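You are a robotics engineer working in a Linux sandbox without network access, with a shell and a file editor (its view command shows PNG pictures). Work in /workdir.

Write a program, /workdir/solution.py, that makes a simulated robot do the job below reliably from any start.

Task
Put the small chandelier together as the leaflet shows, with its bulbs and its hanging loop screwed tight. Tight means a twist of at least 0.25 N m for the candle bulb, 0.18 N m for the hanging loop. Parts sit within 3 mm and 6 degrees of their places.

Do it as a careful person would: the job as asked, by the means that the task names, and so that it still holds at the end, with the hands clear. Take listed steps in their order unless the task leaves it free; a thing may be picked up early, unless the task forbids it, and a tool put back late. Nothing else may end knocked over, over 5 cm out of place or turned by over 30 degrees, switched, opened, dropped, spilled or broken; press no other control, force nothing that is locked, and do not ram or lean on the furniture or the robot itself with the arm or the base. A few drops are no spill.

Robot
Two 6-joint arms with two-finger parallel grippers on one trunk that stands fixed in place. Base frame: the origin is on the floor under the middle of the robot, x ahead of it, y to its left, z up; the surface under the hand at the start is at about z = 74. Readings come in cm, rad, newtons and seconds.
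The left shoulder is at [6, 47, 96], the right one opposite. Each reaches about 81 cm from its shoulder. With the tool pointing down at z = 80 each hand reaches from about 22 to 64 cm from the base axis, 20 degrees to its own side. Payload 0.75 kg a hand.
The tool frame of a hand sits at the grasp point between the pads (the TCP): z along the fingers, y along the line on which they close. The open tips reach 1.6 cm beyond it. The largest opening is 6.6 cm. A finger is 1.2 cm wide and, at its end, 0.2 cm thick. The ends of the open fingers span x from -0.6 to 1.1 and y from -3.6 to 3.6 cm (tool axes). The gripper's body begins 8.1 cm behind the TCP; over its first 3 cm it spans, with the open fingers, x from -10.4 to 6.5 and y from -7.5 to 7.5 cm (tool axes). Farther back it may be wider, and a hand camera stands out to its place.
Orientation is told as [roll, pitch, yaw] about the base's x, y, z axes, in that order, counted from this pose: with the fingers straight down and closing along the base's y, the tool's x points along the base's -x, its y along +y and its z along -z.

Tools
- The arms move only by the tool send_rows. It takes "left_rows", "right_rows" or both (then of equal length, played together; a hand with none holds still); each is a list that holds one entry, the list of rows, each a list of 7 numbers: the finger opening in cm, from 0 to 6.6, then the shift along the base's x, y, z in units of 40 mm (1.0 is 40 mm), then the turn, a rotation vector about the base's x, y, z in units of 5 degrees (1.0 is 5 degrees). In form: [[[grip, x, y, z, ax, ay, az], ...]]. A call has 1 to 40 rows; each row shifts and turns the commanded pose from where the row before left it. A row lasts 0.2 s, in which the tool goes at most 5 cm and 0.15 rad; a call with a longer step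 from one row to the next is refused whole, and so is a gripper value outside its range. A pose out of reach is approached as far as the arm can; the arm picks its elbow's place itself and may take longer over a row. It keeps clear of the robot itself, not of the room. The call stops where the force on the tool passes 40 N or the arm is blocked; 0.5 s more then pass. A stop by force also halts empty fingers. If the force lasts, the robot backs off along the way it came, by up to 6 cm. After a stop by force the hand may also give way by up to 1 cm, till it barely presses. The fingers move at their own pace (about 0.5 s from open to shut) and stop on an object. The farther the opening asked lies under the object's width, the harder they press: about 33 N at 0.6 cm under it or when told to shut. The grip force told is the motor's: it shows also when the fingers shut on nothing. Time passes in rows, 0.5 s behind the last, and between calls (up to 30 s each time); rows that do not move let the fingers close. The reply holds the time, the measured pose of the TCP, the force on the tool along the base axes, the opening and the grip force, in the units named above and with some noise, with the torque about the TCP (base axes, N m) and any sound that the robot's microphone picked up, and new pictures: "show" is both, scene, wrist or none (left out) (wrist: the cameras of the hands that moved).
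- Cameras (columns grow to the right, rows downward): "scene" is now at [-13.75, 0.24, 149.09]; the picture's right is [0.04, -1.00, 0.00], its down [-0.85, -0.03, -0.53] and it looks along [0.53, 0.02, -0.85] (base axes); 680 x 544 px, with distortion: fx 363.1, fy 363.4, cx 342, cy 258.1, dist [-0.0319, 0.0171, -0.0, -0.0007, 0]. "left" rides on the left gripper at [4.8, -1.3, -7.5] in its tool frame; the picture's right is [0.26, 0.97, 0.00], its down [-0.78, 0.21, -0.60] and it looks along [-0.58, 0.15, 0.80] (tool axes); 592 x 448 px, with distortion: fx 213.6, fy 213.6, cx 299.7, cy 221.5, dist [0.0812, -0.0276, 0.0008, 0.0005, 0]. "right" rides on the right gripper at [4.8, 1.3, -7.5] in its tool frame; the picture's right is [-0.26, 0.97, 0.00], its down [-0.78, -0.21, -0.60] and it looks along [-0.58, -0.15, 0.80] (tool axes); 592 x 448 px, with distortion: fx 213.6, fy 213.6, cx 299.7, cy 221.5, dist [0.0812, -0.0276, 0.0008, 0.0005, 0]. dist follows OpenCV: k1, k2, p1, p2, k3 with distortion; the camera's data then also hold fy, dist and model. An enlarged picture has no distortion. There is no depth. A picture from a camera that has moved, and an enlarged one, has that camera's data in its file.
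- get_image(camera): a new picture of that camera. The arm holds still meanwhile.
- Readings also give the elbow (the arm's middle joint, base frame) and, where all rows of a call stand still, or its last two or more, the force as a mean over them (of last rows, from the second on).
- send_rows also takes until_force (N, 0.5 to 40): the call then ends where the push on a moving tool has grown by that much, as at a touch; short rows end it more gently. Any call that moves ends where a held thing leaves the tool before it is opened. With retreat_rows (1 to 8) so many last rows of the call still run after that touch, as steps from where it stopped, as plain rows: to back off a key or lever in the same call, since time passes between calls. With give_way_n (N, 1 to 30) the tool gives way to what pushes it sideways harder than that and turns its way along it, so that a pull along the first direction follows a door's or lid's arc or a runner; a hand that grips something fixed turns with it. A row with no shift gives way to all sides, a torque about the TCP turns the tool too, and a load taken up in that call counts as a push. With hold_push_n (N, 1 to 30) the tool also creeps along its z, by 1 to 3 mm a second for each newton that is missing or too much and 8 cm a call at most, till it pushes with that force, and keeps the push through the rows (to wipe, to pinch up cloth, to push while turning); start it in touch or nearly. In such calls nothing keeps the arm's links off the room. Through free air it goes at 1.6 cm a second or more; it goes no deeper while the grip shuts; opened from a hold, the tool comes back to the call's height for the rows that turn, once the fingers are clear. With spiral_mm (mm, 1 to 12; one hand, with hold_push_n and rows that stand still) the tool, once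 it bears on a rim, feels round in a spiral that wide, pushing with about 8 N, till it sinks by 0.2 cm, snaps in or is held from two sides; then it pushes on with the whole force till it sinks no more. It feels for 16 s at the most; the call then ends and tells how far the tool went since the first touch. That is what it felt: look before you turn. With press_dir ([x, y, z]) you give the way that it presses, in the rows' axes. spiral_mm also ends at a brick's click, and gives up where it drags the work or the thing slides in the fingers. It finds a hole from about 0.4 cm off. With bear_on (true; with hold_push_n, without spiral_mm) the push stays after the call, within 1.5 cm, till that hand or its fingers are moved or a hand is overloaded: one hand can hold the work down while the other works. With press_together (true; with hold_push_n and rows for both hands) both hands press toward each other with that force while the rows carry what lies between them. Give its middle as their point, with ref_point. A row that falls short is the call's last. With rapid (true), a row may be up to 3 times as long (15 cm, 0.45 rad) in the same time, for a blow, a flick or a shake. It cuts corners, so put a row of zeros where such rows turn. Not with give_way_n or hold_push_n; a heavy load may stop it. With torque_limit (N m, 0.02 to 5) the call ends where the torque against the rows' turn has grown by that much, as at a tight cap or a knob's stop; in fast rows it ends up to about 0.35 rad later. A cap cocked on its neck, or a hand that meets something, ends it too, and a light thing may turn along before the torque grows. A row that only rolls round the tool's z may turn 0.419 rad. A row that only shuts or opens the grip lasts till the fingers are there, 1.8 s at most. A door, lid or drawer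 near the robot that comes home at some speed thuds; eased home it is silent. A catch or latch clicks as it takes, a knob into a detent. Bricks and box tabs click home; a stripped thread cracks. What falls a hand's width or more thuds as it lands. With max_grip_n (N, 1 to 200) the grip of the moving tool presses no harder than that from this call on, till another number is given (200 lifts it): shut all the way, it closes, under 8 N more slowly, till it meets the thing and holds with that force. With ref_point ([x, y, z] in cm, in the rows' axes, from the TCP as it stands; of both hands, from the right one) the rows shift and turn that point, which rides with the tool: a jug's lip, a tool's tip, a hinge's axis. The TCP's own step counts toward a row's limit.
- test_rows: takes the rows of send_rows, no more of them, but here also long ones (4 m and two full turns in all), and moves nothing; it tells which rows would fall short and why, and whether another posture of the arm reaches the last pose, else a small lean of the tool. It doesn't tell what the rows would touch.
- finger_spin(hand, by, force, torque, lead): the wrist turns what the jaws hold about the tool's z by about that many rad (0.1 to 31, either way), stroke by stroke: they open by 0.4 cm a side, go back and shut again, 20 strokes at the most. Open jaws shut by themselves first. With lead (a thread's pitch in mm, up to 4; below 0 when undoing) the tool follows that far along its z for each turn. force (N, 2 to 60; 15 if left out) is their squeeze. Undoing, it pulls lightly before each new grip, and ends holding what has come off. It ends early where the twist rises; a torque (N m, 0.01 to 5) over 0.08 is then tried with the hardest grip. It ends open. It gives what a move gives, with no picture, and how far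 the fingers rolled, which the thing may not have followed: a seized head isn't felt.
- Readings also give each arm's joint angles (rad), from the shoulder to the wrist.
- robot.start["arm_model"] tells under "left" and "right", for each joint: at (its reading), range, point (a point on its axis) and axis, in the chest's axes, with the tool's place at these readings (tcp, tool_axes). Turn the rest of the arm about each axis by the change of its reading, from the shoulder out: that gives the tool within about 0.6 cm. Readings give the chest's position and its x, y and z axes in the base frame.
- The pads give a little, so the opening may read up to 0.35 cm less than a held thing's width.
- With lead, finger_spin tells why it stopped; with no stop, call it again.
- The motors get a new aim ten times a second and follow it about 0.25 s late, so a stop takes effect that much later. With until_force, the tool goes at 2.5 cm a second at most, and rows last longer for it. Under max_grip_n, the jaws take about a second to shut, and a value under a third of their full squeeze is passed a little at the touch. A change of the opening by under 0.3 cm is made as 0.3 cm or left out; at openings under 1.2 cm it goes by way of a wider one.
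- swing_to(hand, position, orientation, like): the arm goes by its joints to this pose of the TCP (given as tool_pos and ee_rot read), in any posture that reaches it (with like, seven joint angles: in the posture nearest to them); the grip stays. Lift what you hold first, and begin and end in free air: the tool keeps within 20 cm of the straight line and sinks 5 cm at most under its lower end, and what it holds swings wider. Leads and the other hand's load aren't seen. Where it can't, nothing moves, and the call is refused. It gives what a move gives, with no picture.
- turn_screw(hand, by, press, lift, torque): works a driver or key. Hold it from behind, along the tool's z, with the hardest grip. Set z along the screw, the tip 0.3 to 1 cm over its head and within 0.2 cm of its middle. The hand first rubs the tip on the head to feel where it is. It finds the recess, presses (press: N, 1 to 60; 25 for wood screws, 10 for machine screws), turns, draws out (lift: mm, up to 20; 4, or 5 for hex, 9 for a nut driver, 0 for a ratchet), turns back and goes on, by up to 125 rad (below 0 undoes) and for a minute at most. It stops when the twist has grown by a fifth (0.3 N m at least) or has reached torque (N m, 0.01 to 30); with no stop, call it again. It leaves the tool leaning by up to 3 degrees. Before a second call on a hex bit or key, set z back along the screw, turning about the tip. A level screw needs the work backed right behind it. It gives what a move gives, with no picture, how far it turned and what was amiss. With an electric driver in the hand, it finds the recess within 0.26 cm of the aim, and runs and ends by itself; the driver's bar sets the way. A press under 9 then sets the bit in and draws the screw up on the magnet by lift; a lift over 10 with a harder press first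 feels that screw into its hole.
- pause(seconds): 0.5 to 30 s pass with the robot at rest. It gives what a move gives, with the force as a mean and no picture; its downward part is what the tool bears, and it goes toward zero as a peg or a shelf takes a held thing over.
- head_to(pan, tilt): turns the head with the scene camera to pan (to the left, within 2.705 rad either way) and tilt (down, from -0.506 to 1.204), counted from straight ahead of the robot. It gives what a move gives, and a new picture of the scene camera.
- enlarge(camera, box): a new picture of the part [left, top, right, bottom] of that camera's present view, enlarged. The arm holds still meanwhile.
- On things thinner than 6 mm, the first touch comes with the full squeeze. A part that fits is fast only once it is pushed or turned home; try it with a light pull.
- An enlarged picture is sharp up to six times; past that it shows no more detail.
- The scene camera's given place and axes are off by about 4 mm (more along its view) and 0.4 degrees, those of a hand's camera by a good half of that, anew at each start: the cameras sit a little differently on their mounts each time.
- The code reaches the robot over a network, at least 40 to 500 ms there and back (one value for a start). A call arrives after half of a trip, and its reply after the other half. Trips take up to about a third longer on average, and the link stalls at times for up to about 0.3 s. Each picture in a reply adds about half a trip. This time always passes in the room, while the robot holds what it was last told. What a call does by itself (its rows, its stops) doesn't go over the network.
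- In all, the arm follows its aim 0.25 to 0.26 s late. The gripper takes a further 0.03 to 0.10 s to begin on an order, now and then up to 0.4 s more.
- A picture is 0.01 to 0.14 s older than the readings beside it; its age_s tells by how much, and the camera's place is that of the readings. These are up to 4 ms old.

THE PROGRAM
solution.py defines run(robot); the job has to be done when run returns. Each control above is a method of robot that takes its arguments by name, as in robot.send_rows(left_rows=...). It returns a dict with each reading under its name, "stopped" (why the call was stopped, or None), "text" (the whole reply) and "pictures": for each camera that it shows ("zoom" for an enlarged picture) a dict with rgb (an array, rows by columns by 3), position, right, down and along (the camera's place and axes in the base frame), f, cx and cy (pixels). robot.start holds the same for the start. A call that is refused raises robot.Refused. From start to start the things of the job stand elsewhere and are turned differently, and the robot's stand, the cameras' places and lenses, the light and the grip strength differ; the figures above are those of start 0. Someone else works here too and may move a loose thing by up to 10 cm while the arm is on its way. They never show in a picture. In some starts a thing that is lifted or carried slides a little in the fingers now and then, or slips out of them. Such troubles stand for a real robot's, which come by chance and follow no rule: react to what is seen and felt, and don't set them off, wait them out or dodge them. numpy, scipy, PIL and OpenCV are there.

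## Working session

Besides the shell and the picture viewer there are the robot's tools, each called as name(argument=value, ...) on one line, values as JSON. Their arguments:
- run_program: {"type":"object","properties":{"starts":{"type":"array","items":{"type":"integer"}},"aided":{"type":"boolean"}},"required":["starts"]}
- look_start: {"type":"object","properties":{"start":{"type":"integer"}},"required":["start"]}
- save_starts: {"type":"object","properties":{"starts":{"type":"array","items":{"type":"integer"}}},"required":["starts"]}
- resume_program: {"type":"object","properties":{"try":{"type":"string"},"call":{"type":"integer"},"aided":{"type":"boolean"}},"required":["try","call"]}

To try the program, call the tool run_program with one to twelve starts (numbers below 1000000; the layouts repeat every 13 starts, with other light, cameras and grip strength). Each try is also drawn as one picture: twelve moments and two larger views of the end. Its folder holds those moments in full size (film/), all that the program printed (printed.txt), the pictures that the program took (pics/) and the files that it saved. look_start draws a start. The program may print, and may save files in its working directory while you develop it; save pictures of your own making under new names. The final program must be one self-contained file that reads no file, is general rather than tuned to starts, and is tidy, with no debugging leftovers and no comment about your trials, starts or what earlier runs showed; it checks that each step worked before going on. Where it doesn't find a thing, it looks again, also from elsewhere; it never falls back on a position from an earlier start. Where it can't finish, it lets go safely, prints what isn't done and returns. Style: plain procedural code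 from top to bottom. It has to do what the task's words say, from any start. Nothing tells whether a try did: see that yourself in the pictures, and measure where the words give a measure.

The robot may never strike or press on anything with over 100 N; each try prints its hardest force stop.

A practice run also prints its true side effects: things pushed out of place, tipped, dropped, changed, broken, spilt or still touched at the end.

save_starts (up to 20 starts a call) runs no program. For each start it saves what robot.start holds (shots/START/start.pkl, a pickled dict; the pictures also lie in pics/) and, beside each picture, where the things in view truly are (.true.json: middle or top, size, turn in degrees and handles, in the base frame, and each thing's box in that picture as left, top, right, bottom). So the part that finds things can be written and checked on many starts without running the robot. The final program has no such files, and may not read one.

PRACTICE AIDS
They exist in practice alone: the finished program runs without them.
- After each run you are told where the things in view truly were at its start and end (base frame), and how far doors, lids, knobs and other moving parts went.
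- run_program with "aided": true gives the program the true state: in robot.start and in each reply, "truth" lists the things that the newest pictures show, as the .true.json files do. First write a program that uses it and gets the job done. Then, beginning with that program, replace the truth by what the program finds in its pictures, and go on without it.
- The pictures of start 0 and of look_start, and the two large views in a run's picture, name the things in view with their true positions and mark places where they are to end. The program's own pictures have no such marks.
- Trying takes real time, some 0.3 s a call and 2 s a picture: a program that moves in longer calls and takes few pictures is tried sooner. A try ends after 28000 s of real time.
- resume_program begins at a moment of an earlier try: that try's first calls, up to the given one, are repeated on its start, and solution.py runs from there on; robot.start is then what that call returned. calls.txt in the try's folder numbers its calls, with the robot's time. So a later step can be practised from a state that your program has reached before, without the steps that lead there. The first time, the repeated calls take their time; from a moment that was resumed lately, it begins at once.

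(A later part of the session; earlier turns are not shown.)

```bash
cd /workdir && cat src/c_edges.py
```

```text
# ---------------------------------------------------------------- what a camera should see

def lathe_edges(s, eye, step):
    """Points, tangents and outward directions on the outline and the creases of a turned solid."""
    a, b, n = s["a"], s["b"], s["normal"]
    far, side = np.hypot(eye[0], eye[1]) + 1e-9, heading(eye)
    found = []
    for i, (r, z) in enumerate(a):
        m = n[i - 1]
        if r > 0.05:
            count = int(np.clip(2 * np.pi * r / step, 8, 120))
            t = (np.arange(count) + 0.37 * i) * 2 * np.pi / count
            sight = np.c_[far * np.cos(t) - r, np.full(count, eye[2] - z)]
            before, after = sight @ m > 0, sight @ n[i] > 0
            bulging = m[0] * n[i, 1] - m[1] * n[i, 0] > 0
            t = side + t[((before != after) & bulging) | (before & after & (m @ n[i] < 0.6))]
            c, sn, out = np.cos(t), np.sin(t), unit(m + n[i])
            found.append(np.c_[r * c, r * sn, z + 0 * t, -sn, c, 0 * t, out[0] * c, out[0] * sn, out[1] + 0 * t])
        if abs(n[i, 0]) > 1e-6 and max(r, b[i, 0]) > 0.05:
            k = (n[i, 0] * r - n[i, 1] * (eye[2] - z)) / (n[i, 0] * far)
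            count = int(min(norm(b[i] - a[i]) / step + 0.5, 40))
            if abs(k) < 1 and count:
                p = a[i] + np.outer((np.arange(count) + 0.5) / count, b[i] - a[i])
                for t in (side + np.arccos(k), side - np.arccos(k)):
                    plane = np.array([[np.cos(t), np.sin(t), 0], [0, 0, 1]])
                    rest = np.r_[unit(b[i] - a[i]) @ plane, n[i] @ plane]
                    found.append(np.c_[p @ plane, np.tile(rest, (count, 1))])
    return found


def convex_edges(s, eye, step):
    found = []
    for a, b, m, n in s["edges"]:
        before, after = (eye - a) @ m > 0, (eye - a) @ n > 0
        count = int(min(norm(b - a) / step + 0.5, 40))
        if count and (before != after or (before and m @ n < 0.6 and s["colour"] != "black")):
            p = a + np.outer((np.arange(count) + 0.5) / count, b - a)
            found.append(np.c_[p, np.tile(np.r_[unit(b - a), unit(m + n)], (count, 1))])
    return found


def first_hit(s, eye, rays):
    """For rays from the eye, in the solid's axes: the multiple of each ray at which it meets the solid."""
    with np.errstate(all="ignore"):
        if "planes" in s:
            slope = rays @ s["planes"][:, :3].T + 1e-12
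            t = -(s["planes"][:, :3] @ eye + s["planes"][:, 3]) / slope
            enter = np.where(slope < 0, t, -np.inf).max(1)
            leave = np.where(slope > 0, t, np.inf).min(1)
            return np.where((enter < leave) & (enter > 0), enter, np.inf)
        a, b, (nr, nz) = s["a"], s["b"], s["normal"].T
        level, climb = nr * a[:, 0] + nz * (a[:, 1] - eye[2]), -rays[:, 2:] * nz
        dd, de, ee = (rays[:, :2] ** 2).sum(1)[:, None], (rays[:, :2] @ eye[:2])[:, None], eye[:2] @ eye[:2]
        A, B, C = nr ** 2 * dd - climb ** 2, nr ** 2 * de - level * climb, nr ** 2 * ee - level ** 2
        root = np.sqrt(np.where(np.abs(nr) < 1e-6, 0, B * B - A * C))
        best = np.full(len(rays), np.inf)
        for t in ((-B - root) / A, (-B + root) / A):
            r, z = np.sqrt(dd * t * t + 2 * de * t + ee) - a[:, 0], eye[2] + t * rays[:, 2:] - a[:, 1]
            along = z * nr - r * nz
            on = (t > 0) & (np.abs(r * nr + z * nz) < 1e-3) & (along >= 0) & (along <= norm(b - a))
            best = np.minimum(best, np.where(on, t, np.inf).min(1))
        return best


def cast(solids, eye, rays):
    """The nearest hit of each ray among placed solids, and which solid it is (-1 for none)."""
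    best, which = np.full(len(rays), np.inf), np.full(len(rays), -1)
    ways = unit(rays)
    for k, (s, T) in enumerate(solids):
        to = apply(T, s["middle"]) - eye
        near = np.flatnonzero(to @ to - np.maximum(ways @ to, 0) ** 2 < s["radius"] ** 2)
        if len(near):
            t = first_hit(s, (eye - T[:3, 3]) @ T[:3, :3], rays[near] @ T[:3, :3])
            closer = t < best[near]
            best[near[closer]], which[near[closer]] = t[closer], k
    return best, which


def node(T, spread=None, parent=None, shape=(), **more):
    """Something with a pose in its parent's axes; spread is its uncertainty along and about its own axes."""
    return dict(T=T, spread=spread, parent=parent, shape=shape, **more)


def where(n):
    return n["T"] if n["parent"] is None else where(n["parent"]) @ n["T"]


def lineage(n):
    return [] if n is None else [n] + lineage(n["parent"])


def among(n, nodes):
    return any(n is m for m in nodes)


def solids_of(nodes):
    return [(s, T @ s["T"]) for n in nodes for T in [where(n)] for s in n["shape"]]


def spread(shift, angle, R=None):
    """An uncertainty (cm, degrees) as a matrix root; with R it is meant along the base's axes."""
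    S = np.diag(np.r_[np.ones(3) * shift, np.ones(3) * angle * DEG])
    return S if R is None else np.kron(np.eye(2), R[:3, :3].T) @ S


def project(view, points):
    p = apply(inverse(where(view["eye"])), points)
    return p[..., :2] / np.maximum(p[..., 2:], 1e-3) * view["f"] + view["c"]


def sight_lines(view, pixels):
    E = where(view["eye"])
    return E[:3, 3], np.c_[(pixels - view["c"]) / view["f"], np.ones(len(pixels))] @ E[:3, :3].T


def inside(view, pixels, margin=3):
    return ((pixels > margin) & (pixels < view["size"] - 1 - margin)).all(-1)


def expected_edges(view, thing, solids, spacing=5.0):
    """Points and tangents, in the thing's axes, of its edges that this view shows unhidden."""
    eye, W = where(view["eye"])[:3, 3], where(thing)
    found = [np.zeros((0, 9))]
    for s in thing["shape"]:
        if s["drawn"]:
            T = W @ s["T"]
            local = (eye - T[:3, 3]) @ T[:3, :3]
            step = spacing * norm(local - s["middle"]) / view["f"]
            for e in (convex_edges if "planes" in s else lathe_edges)(s, local, step):
                found.append((e.reshape(-1, 3) @ T[:3, :3].T).reshape(-1, 9) + np.r_[T[:3, 3], np.zeros(6)])
    e = np.vstack(found)
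    e = e[inside(view, project(view, e[:, :3]))]
    e = e[cast(solids, eye, e[:, :3] + 0.03 * e[:, 6:] - eye)[0] > 1]
    return apply(inverse(W), e[:, :3]), e[:, 3:6] @ W[:3, :3]


def edge_pixels(view, thing, points, tangents):
    W = where(thing)
    u = project(view, apply(W, points))
    along = unit(project(view, apply(W, points + 0.01 * tangents)) - u)
    return u, np.c_[-along[:, 1], along[:, 0]]


def pixel_slopes(view, thing, points, free):
    """How the pixels of the thing's points move with each free node's pose, in units of its spread."""
    E, X = where(view["eye"]), apply(where(thing), points)
    p = apply(inverse(E), X)
    g = (E[:3, :2].T - (p[:, :2] / p[:, 2:])[:, :, None] * E[:3, 2]) * (view["f"] / p[:, 2])[:, None, None]
    J = np.zeros((len(X), 2, 6 * len(free)))
    for k, n in enumerate(free):
        sign = among(n, lineage(thing)) - among(n, lineage(view["eye"]))
        if sign:
            N = where(n)
            lever = np.cross((X - N[:3, 3])[:, None], g)
            J[:, :, 6 * k:6 * k + 6] = sign * np.concatenate([g @ N[:3, :3], lever @ N[:3, :3]], 2) @ n["spread"]
    return J


# ---------------------------------------------------------------- fitting shapes to pictures

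def make_view(picture, eye):
    rgb, f, c = np.asarray(picture["rgb"], np.uint8), picture["f"], np.array([picture["cx"], picture["cy"]])
    if picture.get("dist") is not None:
        K = np.array([[f, 0, c[0]], [0, picture.get("fy", f), c[1]], [0, 0, 1]])
        plain = np.array([[f, 0, c[0]], [0, f, c[1]], [0, 0, 1]])
        maps = cv2.initUndistortRectifyMap(K, np.array(picture["dist"], float), None, plain, rgb.shape[1::-1], cv2.CV_32F)
        filled = cv2.remap(np.ones(rgb.shape[:2], np.uint8), *maps, cv2.INTER_NEAREST)
        cut = next((k for k in range(1, 60) if filled[k:-k, k:-k].all()), 60)
        rgb = cv2.remap(rgb, *maps, cv2.INTER_CUBIC, borderMode=cv2.BORDER_REPLICATE)[cut:-cut, cut:-cut]
        c = c - cut
    r, g, b = np.moveaxis(np.sqrt(rgb.astype(np.float32) + 25) * 24, 2, 0)
    tones = np.dstack([(r + g + b) / 3, 1.3 * (b - (r + g) / 2), r - g])
    return dict(rgb=rgb, tones=cv2.GaussianBlur(tones, (0, 0), 0.8), f=f, c=c, size=np.array(rgb.shape[1::-1]),
                eye=eye, fields={})


def edge_field(view, scale):
    """Edge directions at a scale in pixels, as complex numbers of twice their angle and of size up to 1."""
    if scale not in view["fields"]:
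        shrink = max(1, scale // 2)
        small = cv2.resize(view["tones"], None, fx=1 / shrink, fy=1 / shrink, interpolation=cv2.INTER_AREA)
        small = cv2.GaussianBlur(small, (0, 0), 0.7)
        gx, gy = cv2.Scharr(small, -1, 1, 0) / 32, cv2.Scharr(small, -1, 0, 1) / 32
        xx, xy, yy = (gx * gx).sum(2), (gx * gy).sum(2), (gy * gy).sum(2)
        field = np.dstack([xx - yy, 2 * xy]) / (xx + yy + 25)[..., None]
        field = cv2.GaussianBlur(field, (0, 0), 0.6 * scale / shrink)
        view["fields"][scale] = (np.pad(field[..., 0] + 1j * field[..., 1], 1), shrink)
    return view["fields"][scale]


def edge_match(view, scale, pixels, normals):
    field, shrink = edge_field(view, scale)
    x = np.clip((pixels[..., 0] + 0.5) / shrink + 1, 0, field.shape[1] - 1).astype(int)
    y = np.clip((pixels[..., 1] + 0.5) / shrink + 1, 0, field.shape[0] - 1).astype(int)
    return (field[y, x] * ((normals[:, 0] - 1j * normals[:, 1]) ** 2).astype(np.complex64)).real


def search(moving, views, things, hiding, samples=2500):
    """Move one node, within its spread, to where the things' edges match the pictures best."""
    rng = np.random.default_rng(0)
    solids, sets = solids_of(hiding), []
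    for view in views:
        for thing in things:
            if among(moving, lineage(thing)) != among(moving, lineage(view["eye"])):
                points, tangents = expected_edges(view, thing, solids)
                if len(points):
                    sets.append((view, thing, points, tangents))
    if not sets:
        return
    skip = 1 + sum(len(s[2]) for s in sets) // 350
    sets = [(v, *edge_pixels(v, t, p[::skip], d[::skip]), pixel_slopes(v, t, p[::skip], [moving])) for v, t, p, d in sets]
    slopes = np.vstack([s[3].reshape(-1, 6) for s in sets])
    power, axes = np.linalg.eigh(2 * slopes.T @ slopes / len(slopes))
    reach = np.sqrt(np.maximum(power, 1e-9))
    tries = rng.normal(size=(samples, 6)) * 1.2
    scale = int(2 ** np.clip(np.round(np.log2(reach[-1] / 4 + 1e-9)), 1, 4))
    for scale in (scale, scale, max(scale // 2, 2), max(scale // 4, 2), max(scale // 8, 1)):
        score = sum(edge_match(v, scale, u + (tries @ J.reshape(-1, 6).T).reshape(len(tries), -1, 2), n).sum(1)
                    for v, u, n, J in sets) * 2 / len(slopes) - 0.002 * (tries ** 2).sum(1)
        best = tries[np.argsort(-score)[:25]]
        scatter = rng.normal(size=(samples // 2, 6)) * np.minimum(0.6, scale / reach) @ axes.T
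        tries = np.vstack([best, best[rng.integers(0, 25, len(scatter))] + scatter])
    moving["T"] = moving["T"] @ nudge(moving["spread"] @ best[0])


def edge_candidates(view, pixels, normals, reach):
    """Offsets and strengths of the three best edges that cross each normal within reach pixels."""
    steps = np.arange(-reach - 2, reach + 3, dtype=float)
    line = 0
    for aside in (-1.5, 0, 1.5):
        at = (pixels + aside * normals[:, ::-1] * [1, -1])[:, None] + steps[:, None] * normals[:, None]
        line = line + cv2.remap(view["tones"], at.astype(np.float32), None, cv2.INTER_LINEAR,
                                borderMode=cv2.BORDER_REPLICATE) / 3
    slope = norm(line[:, 2:] - line[:, :-2]) / 2
    a, b, c = slope[:, :-2], slope[:, 1:-1], slope[:, 2:]
    peak = np.where((b >= a) & (b > c) & (b > 2.0) & (b > 0.25 * slope.max(1, keepdims=True)), b, 0)
    offset = steps[2:-2] + 0.5 * (a - c) / np.minimum(a - 2 * b + c, -1e-6)
    order = np.argsort(-peak, 1)[:, :3]
    peak = np.take_along_axis(peak, order, 1)
    return np.where(peak > 0, np.take_along_axis(offset, order, 1), 1e3), peak


def fit(free, views, things, hiding, priors=None, reaches=(6, 3, 2)):
    """Refine the free nodes' poses so that the things' edges fall on those in the pictures.

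    Notes on each thing how many edge points were in sight and which share of them was found.
    Returns the remaining covariance of the poses.
    """
    priors = priors or [n["T"] for n in free]
    size = 6 * len(free)
    H = np.eye(size)
    for reach in reaches:
        solids, sets = solids_of(hiding), []
        for view in views:
            for thing in things:
                points, tangents = expected_edges(view, thing, solids)
                if len(points) > 3:
                    u, n = edge_pixels(view, thing, points, tangents)
                    depth = np.median(norm(apply(where(thing), points) - where(view["eye"])[:3, 3]))
                    blur = max(1.0, 0.02 * view["f"] / depth)
                    offset, peak = edge_candidates(view, u, n, int(np.ceil(reach * blur)))
                    sets.append((view, thing, points, n, (u * n).sum(1)[:, None] + offset, peak, blur))
        for width in (reach, 0.7 * reach, 0.5 * reach, 0.4 * reach):
            H = np.eye(size)
            pull = np.concatenate([np.zeros(0)] + [np.linalg.solve(n["spread"], gap(n["T"], P)) for n, P in zip(free, priors)])
            for thing in things:
                thing["sighted"], thing["found"] = 0, 0
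            for view, thing, points, n, marks, peak, blur in sets:
                miss = (marks - (project(view, apply(where(thing), points)) * n).sum(1)[:, None]) / blur
                trust = peak / (peak + 6) / (1 + (miss / width) ** 2) ** 2
                pick = trust.argmax(1)[:, None]
                miss, trust = np.take_along_axis(miss, pick, 1)[:, 0], np.take_along_axis(trust, pick, 1)[:, 0]
                J = np.einsum("ni,nik->nk", n, pixel_slopes(view, thing, points, free)) / blur
                weight = trust * 2 / (1 + len(points) / 80)
                H += J.T @ (J * weight[:, None])
                pull += J.T @ (weight * miss)
                thing["sighted"] += len(points)
                thing["found"] += int((np.abs(miss) < 1.2).sum())
            for n, d in zip(free, np.linalg.solve(H, pull).reshape(-1, 6)):
                n["T"] = n["T"] @ nudge(n["spread"] @ d)
    root = np.zeros((size, size))
    for k, n in enumerate(free):
        root[6 * k:6 * k + 6, 6 * k:6 * k + 6] = n["spread"]
    return root @ np.linalg.solve(H, root.T)
```

```bash
cd /workdir && cat src/d_arm.py tools/logcall.py tools/dev.py tmp/exp.py
```

```text
# ---------------------------------------------------------------- the arms

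UPPER_ARM, FOREARM, HAND_LENGTH, ARM_BEND = 30.585, 30.0, 19.98, 0.19595
JOINT_LOW = np.array([-2.2, -1.5, 0.3, -2.7, 0.25, -2.9])
JOINT_HIGH = np.array([2.2, 1.17, 2.6, 2.7, 2.1, 2.9])
LINK_WEIGHTS = np.array([0.088, 0.069, 0.074])
SAG = np.array([0, 3, 3, 9, 8, 0]) / 1000
FRICTION = np.array([2.7, 2, 4, 2.7, 3.3, 3.5]) / 1000
LOAD_FRICTION = np.array([0, 1.9, 1.3, 0, 0, 0]) / 1000


def shoulder(hand):
    return np.array([6.0, 47.0 * SIDE[hand], 96.0])


def chain(hand, q):
    """The tool's pose at joint angles q, and each joint's place and axis."""
    S, A = shoulder(hand), rz(q[0])
    E = S + UPPER_ARM * (A @ ry(q[1] + ARM_BEND))[:, 2]
    B = A @ ry(q[1] + q[2])
    W = E + FOREARM * B[:, 2]
    C = B @ rz(q[3])
    R = C @ ry(q[4]) @ rz(q[5])
    axes = np.array([UP, A[:, 1], A[:, 1], B[:, 2], C[:, 1], R[:, 2]])
    return pose(W + HAND_LENGTH * R[:, 2], R), np.array([S, S, E, W, W, W]), axes


def joints_for(hand, T):
    """Joint angles for a pose of the tool, with the elbow up and the wrist bent forward."""
    W = T[:3, 3] - HAND_LENGTH * T[:3, 2] - shoulder(hand)
    bend = np.arccos(np.clip((W @ W - UPPER_ARM ** 2 - FOREARM ** 2) / (2 * UPPER_ARM * FOREARM), -1, 1))
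    lift = np.arctan2(np.hypot(W[0], W[1]), W[2]) - np.arctan2(FOREARM * np.sin(bend), UPPER_ARM + FOREARM * np.cos(bend))
    M = (rz(heading(W)) @ ry(lift + bend)).T @ T[:3, :3]
    return np.array([heading(W), lift - ARM_BEND, bend + ARM_BEND,
                     np.arctan2(M[1, 2], M[0, 2]), np.arccos(np.clip(M[2, 2], -1, 1)), np.arctan2(M[2, 1], -M[2, 0])])


def read_pose(reply, hand):
    return pose(reply[hand + "_tool_pos"], Rotation.from_euler("xyz", reply[hand + "_ee_rot"]).as_matrix() @ DOWN)


def corrected_base(hand, error):
    return pose(shoulder(hand)) @ nudge(error[6:12]) @ pose(-shoulder(hand))


def pose_at(arm, q):
    """Where the tool truly is when the joints read q."""
    T = corrected_base(arm["hand"], arm["error"]) @ chain(arm["hand"], q + arm["error"][:6])[0]
    return pose(T[:3, 3] + arm["drift"][:3], turn(arm["drift"][3:]) @ T[:3, :3])


def joints_to(arm, T):
    """The joint readings that truly put the tool at T."""
    T = pose(T[:3, 3] - arm["drift"][:3], turn(-arm["drift"][3:]) @ T[:3, :3])
    return joints_for(arm["hand"], inverse(corrected_base(arm["hand"], arm["error"])) @ T) - arm["error"][:6]


def within_range(q, spare=0.0):
    return bool(np.all(q >= JOINT_LOW + spare) and np.all(q <= JOINT_HIGH - spare))


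def arm_shape(hand, q, width):
    fingers = [dict(s, T=pose((0, side * width / 2, 0))) for side in (1, -1) for s in FINGERS[side]]
    elbow = pose((0, 0, -HAND_LENGTH), rz(-q[5]) @ ry(-q[4])) @ pose((0, 0, -FOREARM))
    return fingers + PALM + [LENS[hand], dict(FOREARM_SHAPE, T=elbow)]


def lag_band(arm, q):
    """How far the joints' aim must lie from q while they turn down and while they turn up."""
    T, places, axes = chain(arm["hand"], q)
    masses = np.array([(places[1] + places[2]) / 2, (places[2] + places[3]) / 2, apply(T, [-1, 0, -11])])
    load = np.array([np.cross(masses[k:] - places[j], -UP) @ axes[j] @ LINK_WEIGHTS[k:]
                     for j, k in enumerate((0, 0, 1, 2, 2, 2))])
    return -SAG * load + np.outer([-1, 1], FRICTION + LOAD_FRICTION * np.abs(load)) + arm["lag"]


def note(reply):
    """Take over the readings of a reply."""
    for hand, arm in ARM.items():
        if hand + "_tool_pos" in reply:
            arm["q"], arm["width"] = joints_for(hand, read_pose(reply, hand)), reply[hand + "_grip_width"]
            arm["T"], arm["shape"] = pose_at(arm, arm["q"]), arm_shape(hand, arm["q"], arm["width"])
            arm["torque"] = np.array(reply[hand + "_wrist_torque"])
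    return reply


def call(control, **arguments):
    return note(getattr(STATE["robot"], control)(**arguments))


def send(arm, aims, **options):
    """Play rows that lead the arm's aim through the given poses."""
    rows, at = [], arm["aim"]
    for T in aims:
        shift, rotation = T[:3, 3] - at[:3, 3], turn_vector(T[:3, :3] @ at[:3, :3].T)
        parts = int(max(norm(shift) / 4.9, norm(rotation) / 0.148)) + 1
        rows += [np.r_[arm["grip"], shift / 4 / parts, rotation / (5 * DEG) / parts].tolist()] * parts
        at = T
    for first in range(0, len(rows), 40):
        reply = call("send_rows", **{arm["hand"] + "_rows": [rows[first:first + 40]]}, **options)
        if reply["stopped"]:
            at = chain(arm["hand"], arm["q"] + lag_band(arm, arm["q"]).mean(0))[0]
            break
    arm["aim"] = at
    return reply


def drive(arm, way, pace=3.5, free=True, **options):
    """Move through joint angles at up to pace cm a row, aiming ahead by what sag and friction take."""
    hand = arm["hand"]
    way = np.array([arm["q"], *way])
    fine = np.vstack([way[:1]] + [np.linspace(a, b, 7)[1:] for a, b in zip(way, way[1:])])
    poses = [chain(hand, q)[0] for q in fine]
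    steps = np.array([gap(A, B) for A, B in zip(poses, poses[1:])])
    clock = np.r_[0, np.cumsum(np.maximum(norm(steps[:, :3]) / pace, norm(steps[:, 3:]) / 0.135) + 1e-9)]
    easing = [0.2, 0.7] if clock[-1] > 2 and pace > 1 else []
    first = max(easing, default=0)
    middle = np.linspace(first, clock[-1] - first, int(np.ceil(clock[-1] - 2 * first)) + 1)[1:]
    ticks = np.r_[easing, middle, [clock[-1] - 0.2, clock[-1]] if easing else []]
    lag, last, aims = joints_for(hand, arm["aim"]) - arm["q"], arm["q"], []
    for q in np.array([np.interp(ticks, clock, joint) for joint in fine.T]).T:
        band, turning = lag_band(arm, q), np.abs(q - last) > 0.0004
        lag = np.where(turning, np.where(q > last, band[1], band[0]), lag)
        last = np.where(turning, q, last)
        aims.append(chain(hand, q + lag)[0])
    reply = send(arm, aims, **options)
    if free and not reply["stopped"]:
        rising = lag > band.mean(0)
        learnt = np.clip(way[-1] - arm["q"], -0.02, 0.02) * np.where([~rising, rising], 0.6, 0.3)
        arm["lag"] = np.clip(arm["lag"] + learnt, -0.06, 0.06)
    return reply


def swing(arm, T):
    call("swing_to", hand=arm["hand"], position=T[:3, 3].tolist(),
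         orientation=Rotation.from_matrix(T[:3, :3] @ DOWN).as_euler("xyz").tolist())
    arm["aim"] = T


def camera_pose(picture):
    u, _, v = np.linalg.svd(np.array([picture["right"], picture["down"], picture["along"]], float).T)
    return pose(picture["position"], u @ v)


def wake(robot):
    """Set up the state from the start's readings and take the arms out of the head camera's view."""
    STATE.clear()
    THINGS.clear()
    STATE["robot"] = robot
    for hand in HANDS:
        picture, T = robot.start["pictures"][hand], read_pose(robot.start, hand)
        arm = ARM[hand] = node(T, spread(0.7, 3), hand=hand, aim=T, grip=OPEN, error=np.zeros(18), drift=np.zeros(6),
                               lag=np.zeros((2, 6)), sightings=[], mount=inverse(T) @ camera_pose(picture))
        arm["eye"] = node(arm["mount"], spread([0.25, 0.25, 0.4], 0.3), arm, name=hand, lens=picture)
    note(robot.start)
    for hand, arm in ARM.items():
        swing(arm, pose((28, 46 * SIDE[hand], 102), DOWN))
    picture = call("head_to", pan=0.0, tilt=0.9)["pictures"]["scene"]
    STATE["head"] = node(camera_pose(picture), spread([0.4, 0.4, 0.7], 0.5), name="scene", lens=picture)
import pickle
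LOG=[]
_call=call
def call(control,**k):
    r=_call(control,**k)
    LOG.append((control,k,{a:(b if a!='pictures' else {c:{x:y for x,y in p.items() if x!='rgb'} for c,p in b.items()}) for a,b in r.items()}))
    if r.get('stopped'): print('STOPPED',len(LOG),control,r['stopped'])
    return r
def dump():
    s=STATE['robot'].start
    pickle.dump(([('start',{},{a:b for a,b in s.items() if a!='pictures'})]+LOG),open('log.pkl','wb'))
np.set_printoptions(precision=2,suppress=True,linewidth=200)
import json,glob,pickle,sys,time
from PIL import Image
np.set_printoptions(precision=2,suppress=True,linewidth=200)
def load_pic(path):
    p=json.load(open(path[:-4]+'.json')); p['rgb']=np.array(Image.open(path).convert('RGB')); return p
def cam_pose(p):
    R=np.array([p['right'],p['down'],p['along']]).T
    u,_,v=np.linalg.svd(R)
    return pose(p['position'],u@v)
def overlay(view,things,hiding,text=''):
    im=view['rgb'].copy(); sol=solids_of(hiding)
    for t in things:
        p,d=expected_edges(view,t,sol)
        for u in project(view,apply(where(t),p)): cv2.circle(im,(int(u[0]*16),int(u[1]*16)),12,(255,0,0),-1,cv2.LINE_AA,4)
    cv2.putText(im,text,(4,16),0,0.55,(0,0,255),2)
    return im
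def sheet(ims,cols,path,sc=1):
    h=max(i.shape[0] for i in ims); w=max(i.shape[1] for i in ims)
    M=np.zeros((h*((len(ims)+cols-1)//cols),w*cols,3),np.uint8)
    for k,i in enumerate(ims): M[k//cols*h:k//cols*h+i.shape[0],k%cols*w:k%cols*w+i.shape[1]]=i
    if sc!=1: M=cv2.resize(M,None,fx=sc,fy=sc,interpolation=cv2.INTER_AREA)
    Image.fromarray(M).save(path)
def run(robot):
    wake(robot)
    L=STATE['head']['lens']; f=L['f']
    for x in (-.5,0.03,.56):
        b=np.array([L['cx']+f*(x-.36),L['cy']-f*.29,L['cx']+f*(x+.36),L['cy']+f*.286]); b[[0,2]]+=max(0,-b[0])-max(0,b[2]-680)
        call('enlarge',camera='scene',box=b.tolist())
    for h,arm in ARM.items():
        m=np.array([-SIDE[h],1,1,-SIDE[h],1,-SIDE[h]])
        for q in ([.45,-.05,1.85,0,1.3,-.5],[.8,.1,1.65,.5,.95,.7],[.85,.6,.85,-.1,1.55,1.9],[.6,.6,.8,-.35,1.35,-1.3]):
            drive(arm,[q*m],show='wrist')
        call('enlarge',camera=h,box=[150,110,450,337])
        if TEST:
          for r,z,tilt,az,roll in ((55,97,0,55,0),(50,97,0,50,90),(60,100,35,45,0),(45,96,0,40,-60)):
            a=-SIDE[h]*az*DEG; T=pose(np.r_[shoulder(h)[:2]+r*np.array([np.cos(a),np.sin(a)]),z],rz(a)@ry(np.pi-tilt*DEG)@rz(roll*DEG))
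            drive(arm,[joints_to(arm,T),joints_to(arm,shifted(T,-2*UP))]); E=[]
            z-=2; rng=np.random.default_rng(0); p=T[:3,3].copy(); p[2]=z
            E.append((arm['T'][:3,3]-p)@rz(a))
            for i in range(9):
                p[2]-=.25
                if i%3==0: p[:2]+=rng.normal(size=2)*.15
                drive(arm,[joints_to(arm,pose(p,arm['T'][:3,:3]))],.3); E.append((arm['T'][:3,3]-p)@rz(a))
            print(h,r,tilt,' '.join('%d,%d,%d'%tuple(np.round(e*100)) for e in E),gap(T,arm['T'])[3:]/DEG)
        drive(arm,[joints_for(h,pose((28, 46 * SIDE[h], 102), DOWN))])
    dump()
```

View /workdir/start0/pics/000_scene.png

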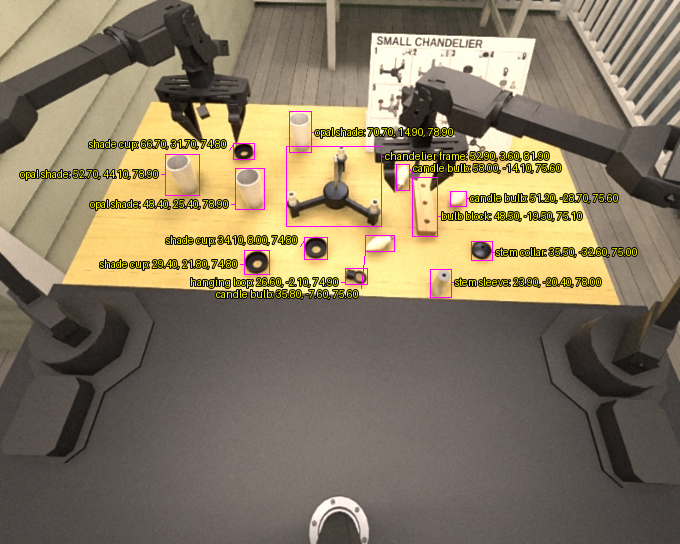

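```bash
cd /workdir && cat shots/0/pics/000_scene.true.json | head -c 5000; echo; cat tmp/fing.py; cat tmp/cal.py; ls runs/007_start104 runs/007_start104/pics; tail -30 runs/007_start104/printed.txt
```

```text
{"time_s": 0.0, "things": [{"name": "chandelier frame", "centre": [52.9, 3.6, 81.9], "size": [23.8, 21.1, 15.8], "yaw": -94.0, "tilt": 0, "foot_top_z": [74.0, 89.8], "box": [286, 146, 381, 226]}, {"name": "shade cup", "centre": [29.4, 21.8, 74.8], "size": [5.6, 5.6, 1.7], "yaw": -3.0, "tilt": 0, "foot_top_z": [74.0, 75.7], "box": [244, 250, 269, 274]}, {"name": "opal shade", "centre": [70.7, 14.9, 78.9], "size": [6.0, 6.0, 9.8], "yaw": 119.0, "tilt": 0, "foot_top_z": [74.0, 83.8], "box": [289, 111, 311, 152]}, {"name": "shade cup", "centre": [34.1, 8.0, 74.8], "size": [5.6, 5.6, 1.7], "yaw": -136.0, "tilt": 0, "foot_top_z": [74.0, 75.7], "box": [304, 237, 327, 259]}, {"name": "opal shade", "centre": [48.4, 25.4, 78.9], "size": [6.0, 6.0, 9.8], "yaw": 138.0, "tilt": 0, "foot_top_z": [74.0, 83.8], "box": [235, 168, 264, 209]}, {"name": "shade cup", "centre": [66.7, 31.7, 74.8], "size": [5.6, 5.6, 1.7], "yaw": 109.0, "tilt": 0, "foot_top_z": [74.0, 75.7], "box": [233, 143, 254, 159]}, {"name": "opal shade", "centre": [52.7, 44.1, 78.9], "size": [6.0, 6.0, 9.8], "yaw": 80.0, "tilt": 0, "foot_top_z": [74.0, 83.8], "box": [165, 154, 199, 195]}, {"name": "stem sleeve", "centre": [23.9, -20.4, 78.0], "size": [2.8, 2.8, 8.0], "yaw": -145.0, "tilt": 0, "foot_top_z": [74.0, 82.0], "box": [430, 269, 451, 297]}, {"name": "stem collar", "centre": [35.5, -32.6, 75.0], "size": [4.8, 4.8, 2.0], "yaw": -40.0, "tilt": 0, "foot_top_z": [74.0, 76.0], "box": [471, 241, 492, 260]}, {"name": "candle bulb", "centre": [58.0, -14.1, 75.6], "size": [3.3, 3.3, 8.0], "yaw": -162.0, "tilt": 74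, "foot_top_z": [72.7, 78.5], "box": [396, 164, 409, 190]}, {"name": "candle bulb", "centre": [35.8, -7.6, 75.6], "size": [3.3, 3.3, 8.0], "yaw": -158.0, "tilt": 91, "foot_top_z": [73.7, 77.6], "box": [365, 235, 394, 251]}, {"name": "candle bulb", "centre": [51.2, -28.7, 75.6], "size": [3.3, 3.3, 8.0], "yaw": -69.0, "tilt": 74, "foot_top_z": [72.7, 78.5], "box": [450, 191, 466, 206]}, {"name": "hanging loop", "centre": [26.6, -2.1, 74.9], "size": [3.7, 2.4, 5.2], "yaw": -6.0, "tilt": 106, "foot_top_z": [73.1, 76.8], "box": [345, 268, 367, 284]}, {"name": "bulb block", "centre": [48.5, -19.5, 75.1], "size": [18.0, 4.8, 2.2], "yaw": 0.0, "tilt": 0, "foot_top_z": [74.0, 76.2], "box": [412, 177, 437, 236]}]}
for f in ['src/a_base.py','src/b_shapes.py','src/c_edges.py','src/d_arm.py','tools/dev.py']: exec(open(f).read())
from scipy.optimize import least_squares
from scipy.spatial import cKDTree
out=pickle.load(open('tmp/cal.pkl','rb'))
def true(h,R,x):
    S=pose(shoulder(h)); return S@nudge(x[6:12])@inverse(S)@chain(h,joints_for(h,R)+x[:6])[0]
sig=np.r_[[.03]*6,[.4]*3,[.01]*3,[.25]*3,[.005]*3]
views=[];eyes=[];X={}
for run,DD in out.items():
    L=pickle.load(open(run+'/log.pkl','rb')); zs=iter(sorted(glob.glob(run+'/pics/*zoom.png')))
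    for h in HANDS:
        D=[d for d in DD if d['h']==h][20:]; M=D[0]['M']@nudge(np.mean([gap(D[0]['M'],d['M']) for d in D],0))
        def res(z):
            x=z*sig; return np.r_[z,np.concatenate([gap(true(h,d['R'],x)@M@nudge(x[12:]),d['T']@d['M'])/np.r_[[.04]*3,[.0015]*3] for d in D])]
        s=least_squares(res,np.zeros(18),loss='soft_l1'); x=s.x*sig; X[run,h]=x; print(run,h,np.std(s.fun[18:]),s.x)
        eye=node(M@nudge(x[12:]),spread([.03,.03,.2],[.08,.08,.25],M)); eye['prior']=eye['T']; eyes.append(eye)
        for i,l in enumerate(L):
            if l[0]=='enlarge' and l[3]['h']==h:
                v=make_view(load_pic(next(zs)),eye); v['g']=L[i-1][2][h+'_grip_width']; views.append(v)
print([v['g'] for v in views[:10]])
pickle.dump(X,open('tmp/X.pkl','wb'))
P=dict(x0=-.26,x1=.75,z=1.6,y=0,t=.17,bx0=-1.85,bx1=1.64,by=2.26,bi=.44); P0=dict(P); names=list(P)
def shape(P,g):
    fing=[(x,y,P['z']) for x in (P['x0'],P['x1']) for y in (P['y'],P['t'])]+[(x,y,-3) for x in (P['bx0'],P['bx1']) for y in (P['bi'],P['by'])]
    return [convex((np.array(fing)+[0,g/2,0])*[1,s,1],'black') for s in (1,-1)]+[box((-2.1,1.9),(s*(g/2+.35),s*7.5),(-8.1,-2.2),'black',drawn=False) for s in (1,-1)]
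for reach in (12,12,8,6,5,4,3,2,2):
    n=6*len(eyes); N=n+len(names); H=np.eye(N); H[n:,n:]/=.3**2
    b=np.r_[np.concatenate([np.linalg.solve(f['spread'],gap(f['T'],f['prior'])) for f in eyes]),[(P0[k]-P[k])/.3**2 for k in names]]; res=[]
    for v in views:
        t=v['t']=node(pose(),None,None,shape(P,v['g'])); p,d=expected_edges(v,t,solids_of([t])); u,nn=edge_pixels(v,t,p,d)
        miss,peak=edge_candidates(v,u,nn,reach); tr=peak/(peak+20)/(1+(miss/(.5*reach))**2)**2; k=tr.argmax(1); i=np.arange(len(k)); miss=miss[i,k]; tr=tr[i,k]
        J=np.zeros((len(p),N)); J[:,:n]=np.einsum('ni,nik->nk',nn,pixel_slopes(v,t,p,eyes))
        for j,k in enumerate(names):
            p2,_=expected_edges(v,{**t,'shape':shape({**P,k:P[k]+.001},v['g'])},[]); dd,ii=cKDTree(p2).query(p)
            J[:,n+j]=np.where(dd<.006,((project(v,p2[ii])-u)*nn).sum(1)/.001,0)
        H+=J.T@(J*tr[:,None]); b+=J.T@(tr*miss); res.append(miss)
    x=np.linalg.solve(H,b)
    for f,d in zip(eyes,x[:n].reshape(-1,6)): f['T']=f['T']@nudge(f['spread']@d)
    for k,d in zip(names,x[n:]): P[k]+=d
print(np.median(np.abs(np.concatenate(res))),{k:round(float(v),3) for k,v in P.items()},np.sqrt(np.diag(np.linalg.inv(H)))[n:])
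for e in eyes: print(np.linalg.solve(e['spread'],gap(e['prior'],e['T'])))
for f in ['src/a_base.py','src/b_shapes.py','src/c_edges.py','src/d_arm.py','tools/dev.py']: exec(open(f).read())
things=[node(T,None,None,SHAPES[k],kind=k) for k,T in pickle.load(open('tmp/things0.pkl','rb'))]
fing=[(x,y,1.6) for x in (-.5,.8) for y in (0,.2)]+[(x,y,-3) for x in (-1.9,1.7) for y in (.3,2.3)]
FS=[convex((np.array(fing)+[0,3.3,0])*[1,s,1],'black') for s in (1,-1)]+[box((-2.1,2.1),(s*3.6,s*7.5),(-8.1,-2.5),'black',drawn=False) for s in (1,-1)]
out={}
for run in sys.argv[1:]:
    L=pickle.load(open(run+'/log.pkl','rb'))
    files=sorted(glob.glob(run+'/pics/*.png'))[3:]
    D=[]
    for f,(n,k,r,info) in zip(files,[l for l in L if l[2]['pictures']]):
        if n!='send_rows': continue
        h=info['h']; p=load_pic(f); R=read_pose(r,h); M=inverse(R)@cam_pose(p)
        hand=node(R,spread(.7,3)); v=make_view(p,node(M,None,hand)); hide=things+[node(pose(),None,hand,FS)]
        search(hand,[v],things,hide); C=fit([hand],[v],things,hide,[R])
        D.append(dict(h=h,R=R,T=hand['T'],M=M,C=C,found=sum(t['found'] for t in things),sighted=sum(t['sighted'] for t in things),q0=info['q0'],qc=info['q'],r=r))
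    out[run]=D
    print(run,np.percentile([d['found']/d['sighted'] for d in D],[0,5,20,50]),min(d['found'] for d in D))
pickle.dump(out,open('tmp/cal.pkl','wb'))
runs/007_start104:
calls.txt
film
film.png
log.pkl
pics
printed.txt
solution.py

runs/007_start104/pics:
000_left.json
000_left.png
000_right.json
000_right.png
000_scene.json
000_scene.png
003_scene.json
003_scene.png
004_zoom.json
004_zoom.png
005_zoom.json
005_zoom.png
006_zoom.json
006_zoom.png
007_left.json
007_left.png
008_left.json
008_left.png
010_left.json
010_left.png
011_left.json
011_left.png
013_zoom.json
013_zoom.png
064_right.json
064_right.png
065_right.json
065_right.png
067_right.json
067_right.png
068_right.json
068_right.png
070_zoom.json
070_zoom.png
left 55 0 2,-49,33 0,3,22 8,3,-3 -6,2,-11 1,5,15 -3,4,-11 -8,9,-46 17,10,40 -1,10,5 -13,-4,-22 [ 0.29 -0.11  0.23]
left 50 0 2,-12,-8 -3,5,-4 3,6,18 -6,-1,-2 -5,-4,22 -2,0,0 -3,3,3 14,8,24 6,-10,7 1,-6,10 [-0.17  0.29 -0.03]
left 60 35 15,0,-24 6,-6,-30 -4,-8,1 -2,-1,-19 8,3,7 2,6,-2 -13,6,-15 -3,1,3 6,-6,21 2,18,6 [-0.16  0.28 -0.07]
left 45 0 -14,6,15 11,6,19 -8,-10,-23 -11,-2,-12 0,7,-4 2,11,3 -5,2,-5 -1,-6,-5 -1,-3,-6 0,4,12 [ 0.   -0.    0.18]
right 55 0 -19,13,57 -12,-5,-5 -1,-6,2 4,-5,10 -5,5,-11 -1,5,14 4,2,3 9,2,20 3,8,-20 -1,7,-1 [-0.11 -0.23 -0.  ]
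right 50 0 -11,-16,-12 -10,-12,11 -2,-4,17 1,0,15 -7,-7,4 -8,-2,-19 5,4,-23 8,-5,3 -13,-2,10 2,10,5 [ 0.63 -0.28  0.28]
right 60 35 4,-2,31 -4,0,-1 1,-1,1 -4,0,-4 -5,3,-23 16,6,-9 12,2,8 -3,-8,3 -7,-8,1 -8,-7,2 [-0.23  0.22 -0.17]
right 45 0 -7,-20,2 -9,15,0 1,13,-5 5,7,4 5,1,-2 3,1,-4 -8,-1,1 2,7,1 1,6,4 0,-8,-3 [-0.06  0.29  0.19]
```

```bash
cd /workdir && (cat src/[a-d]_*.py tools/logcall.py tmp/exp.py; echo "TEST=0") > solution.py && python -c "import solution"
```

```text
(no output)
```

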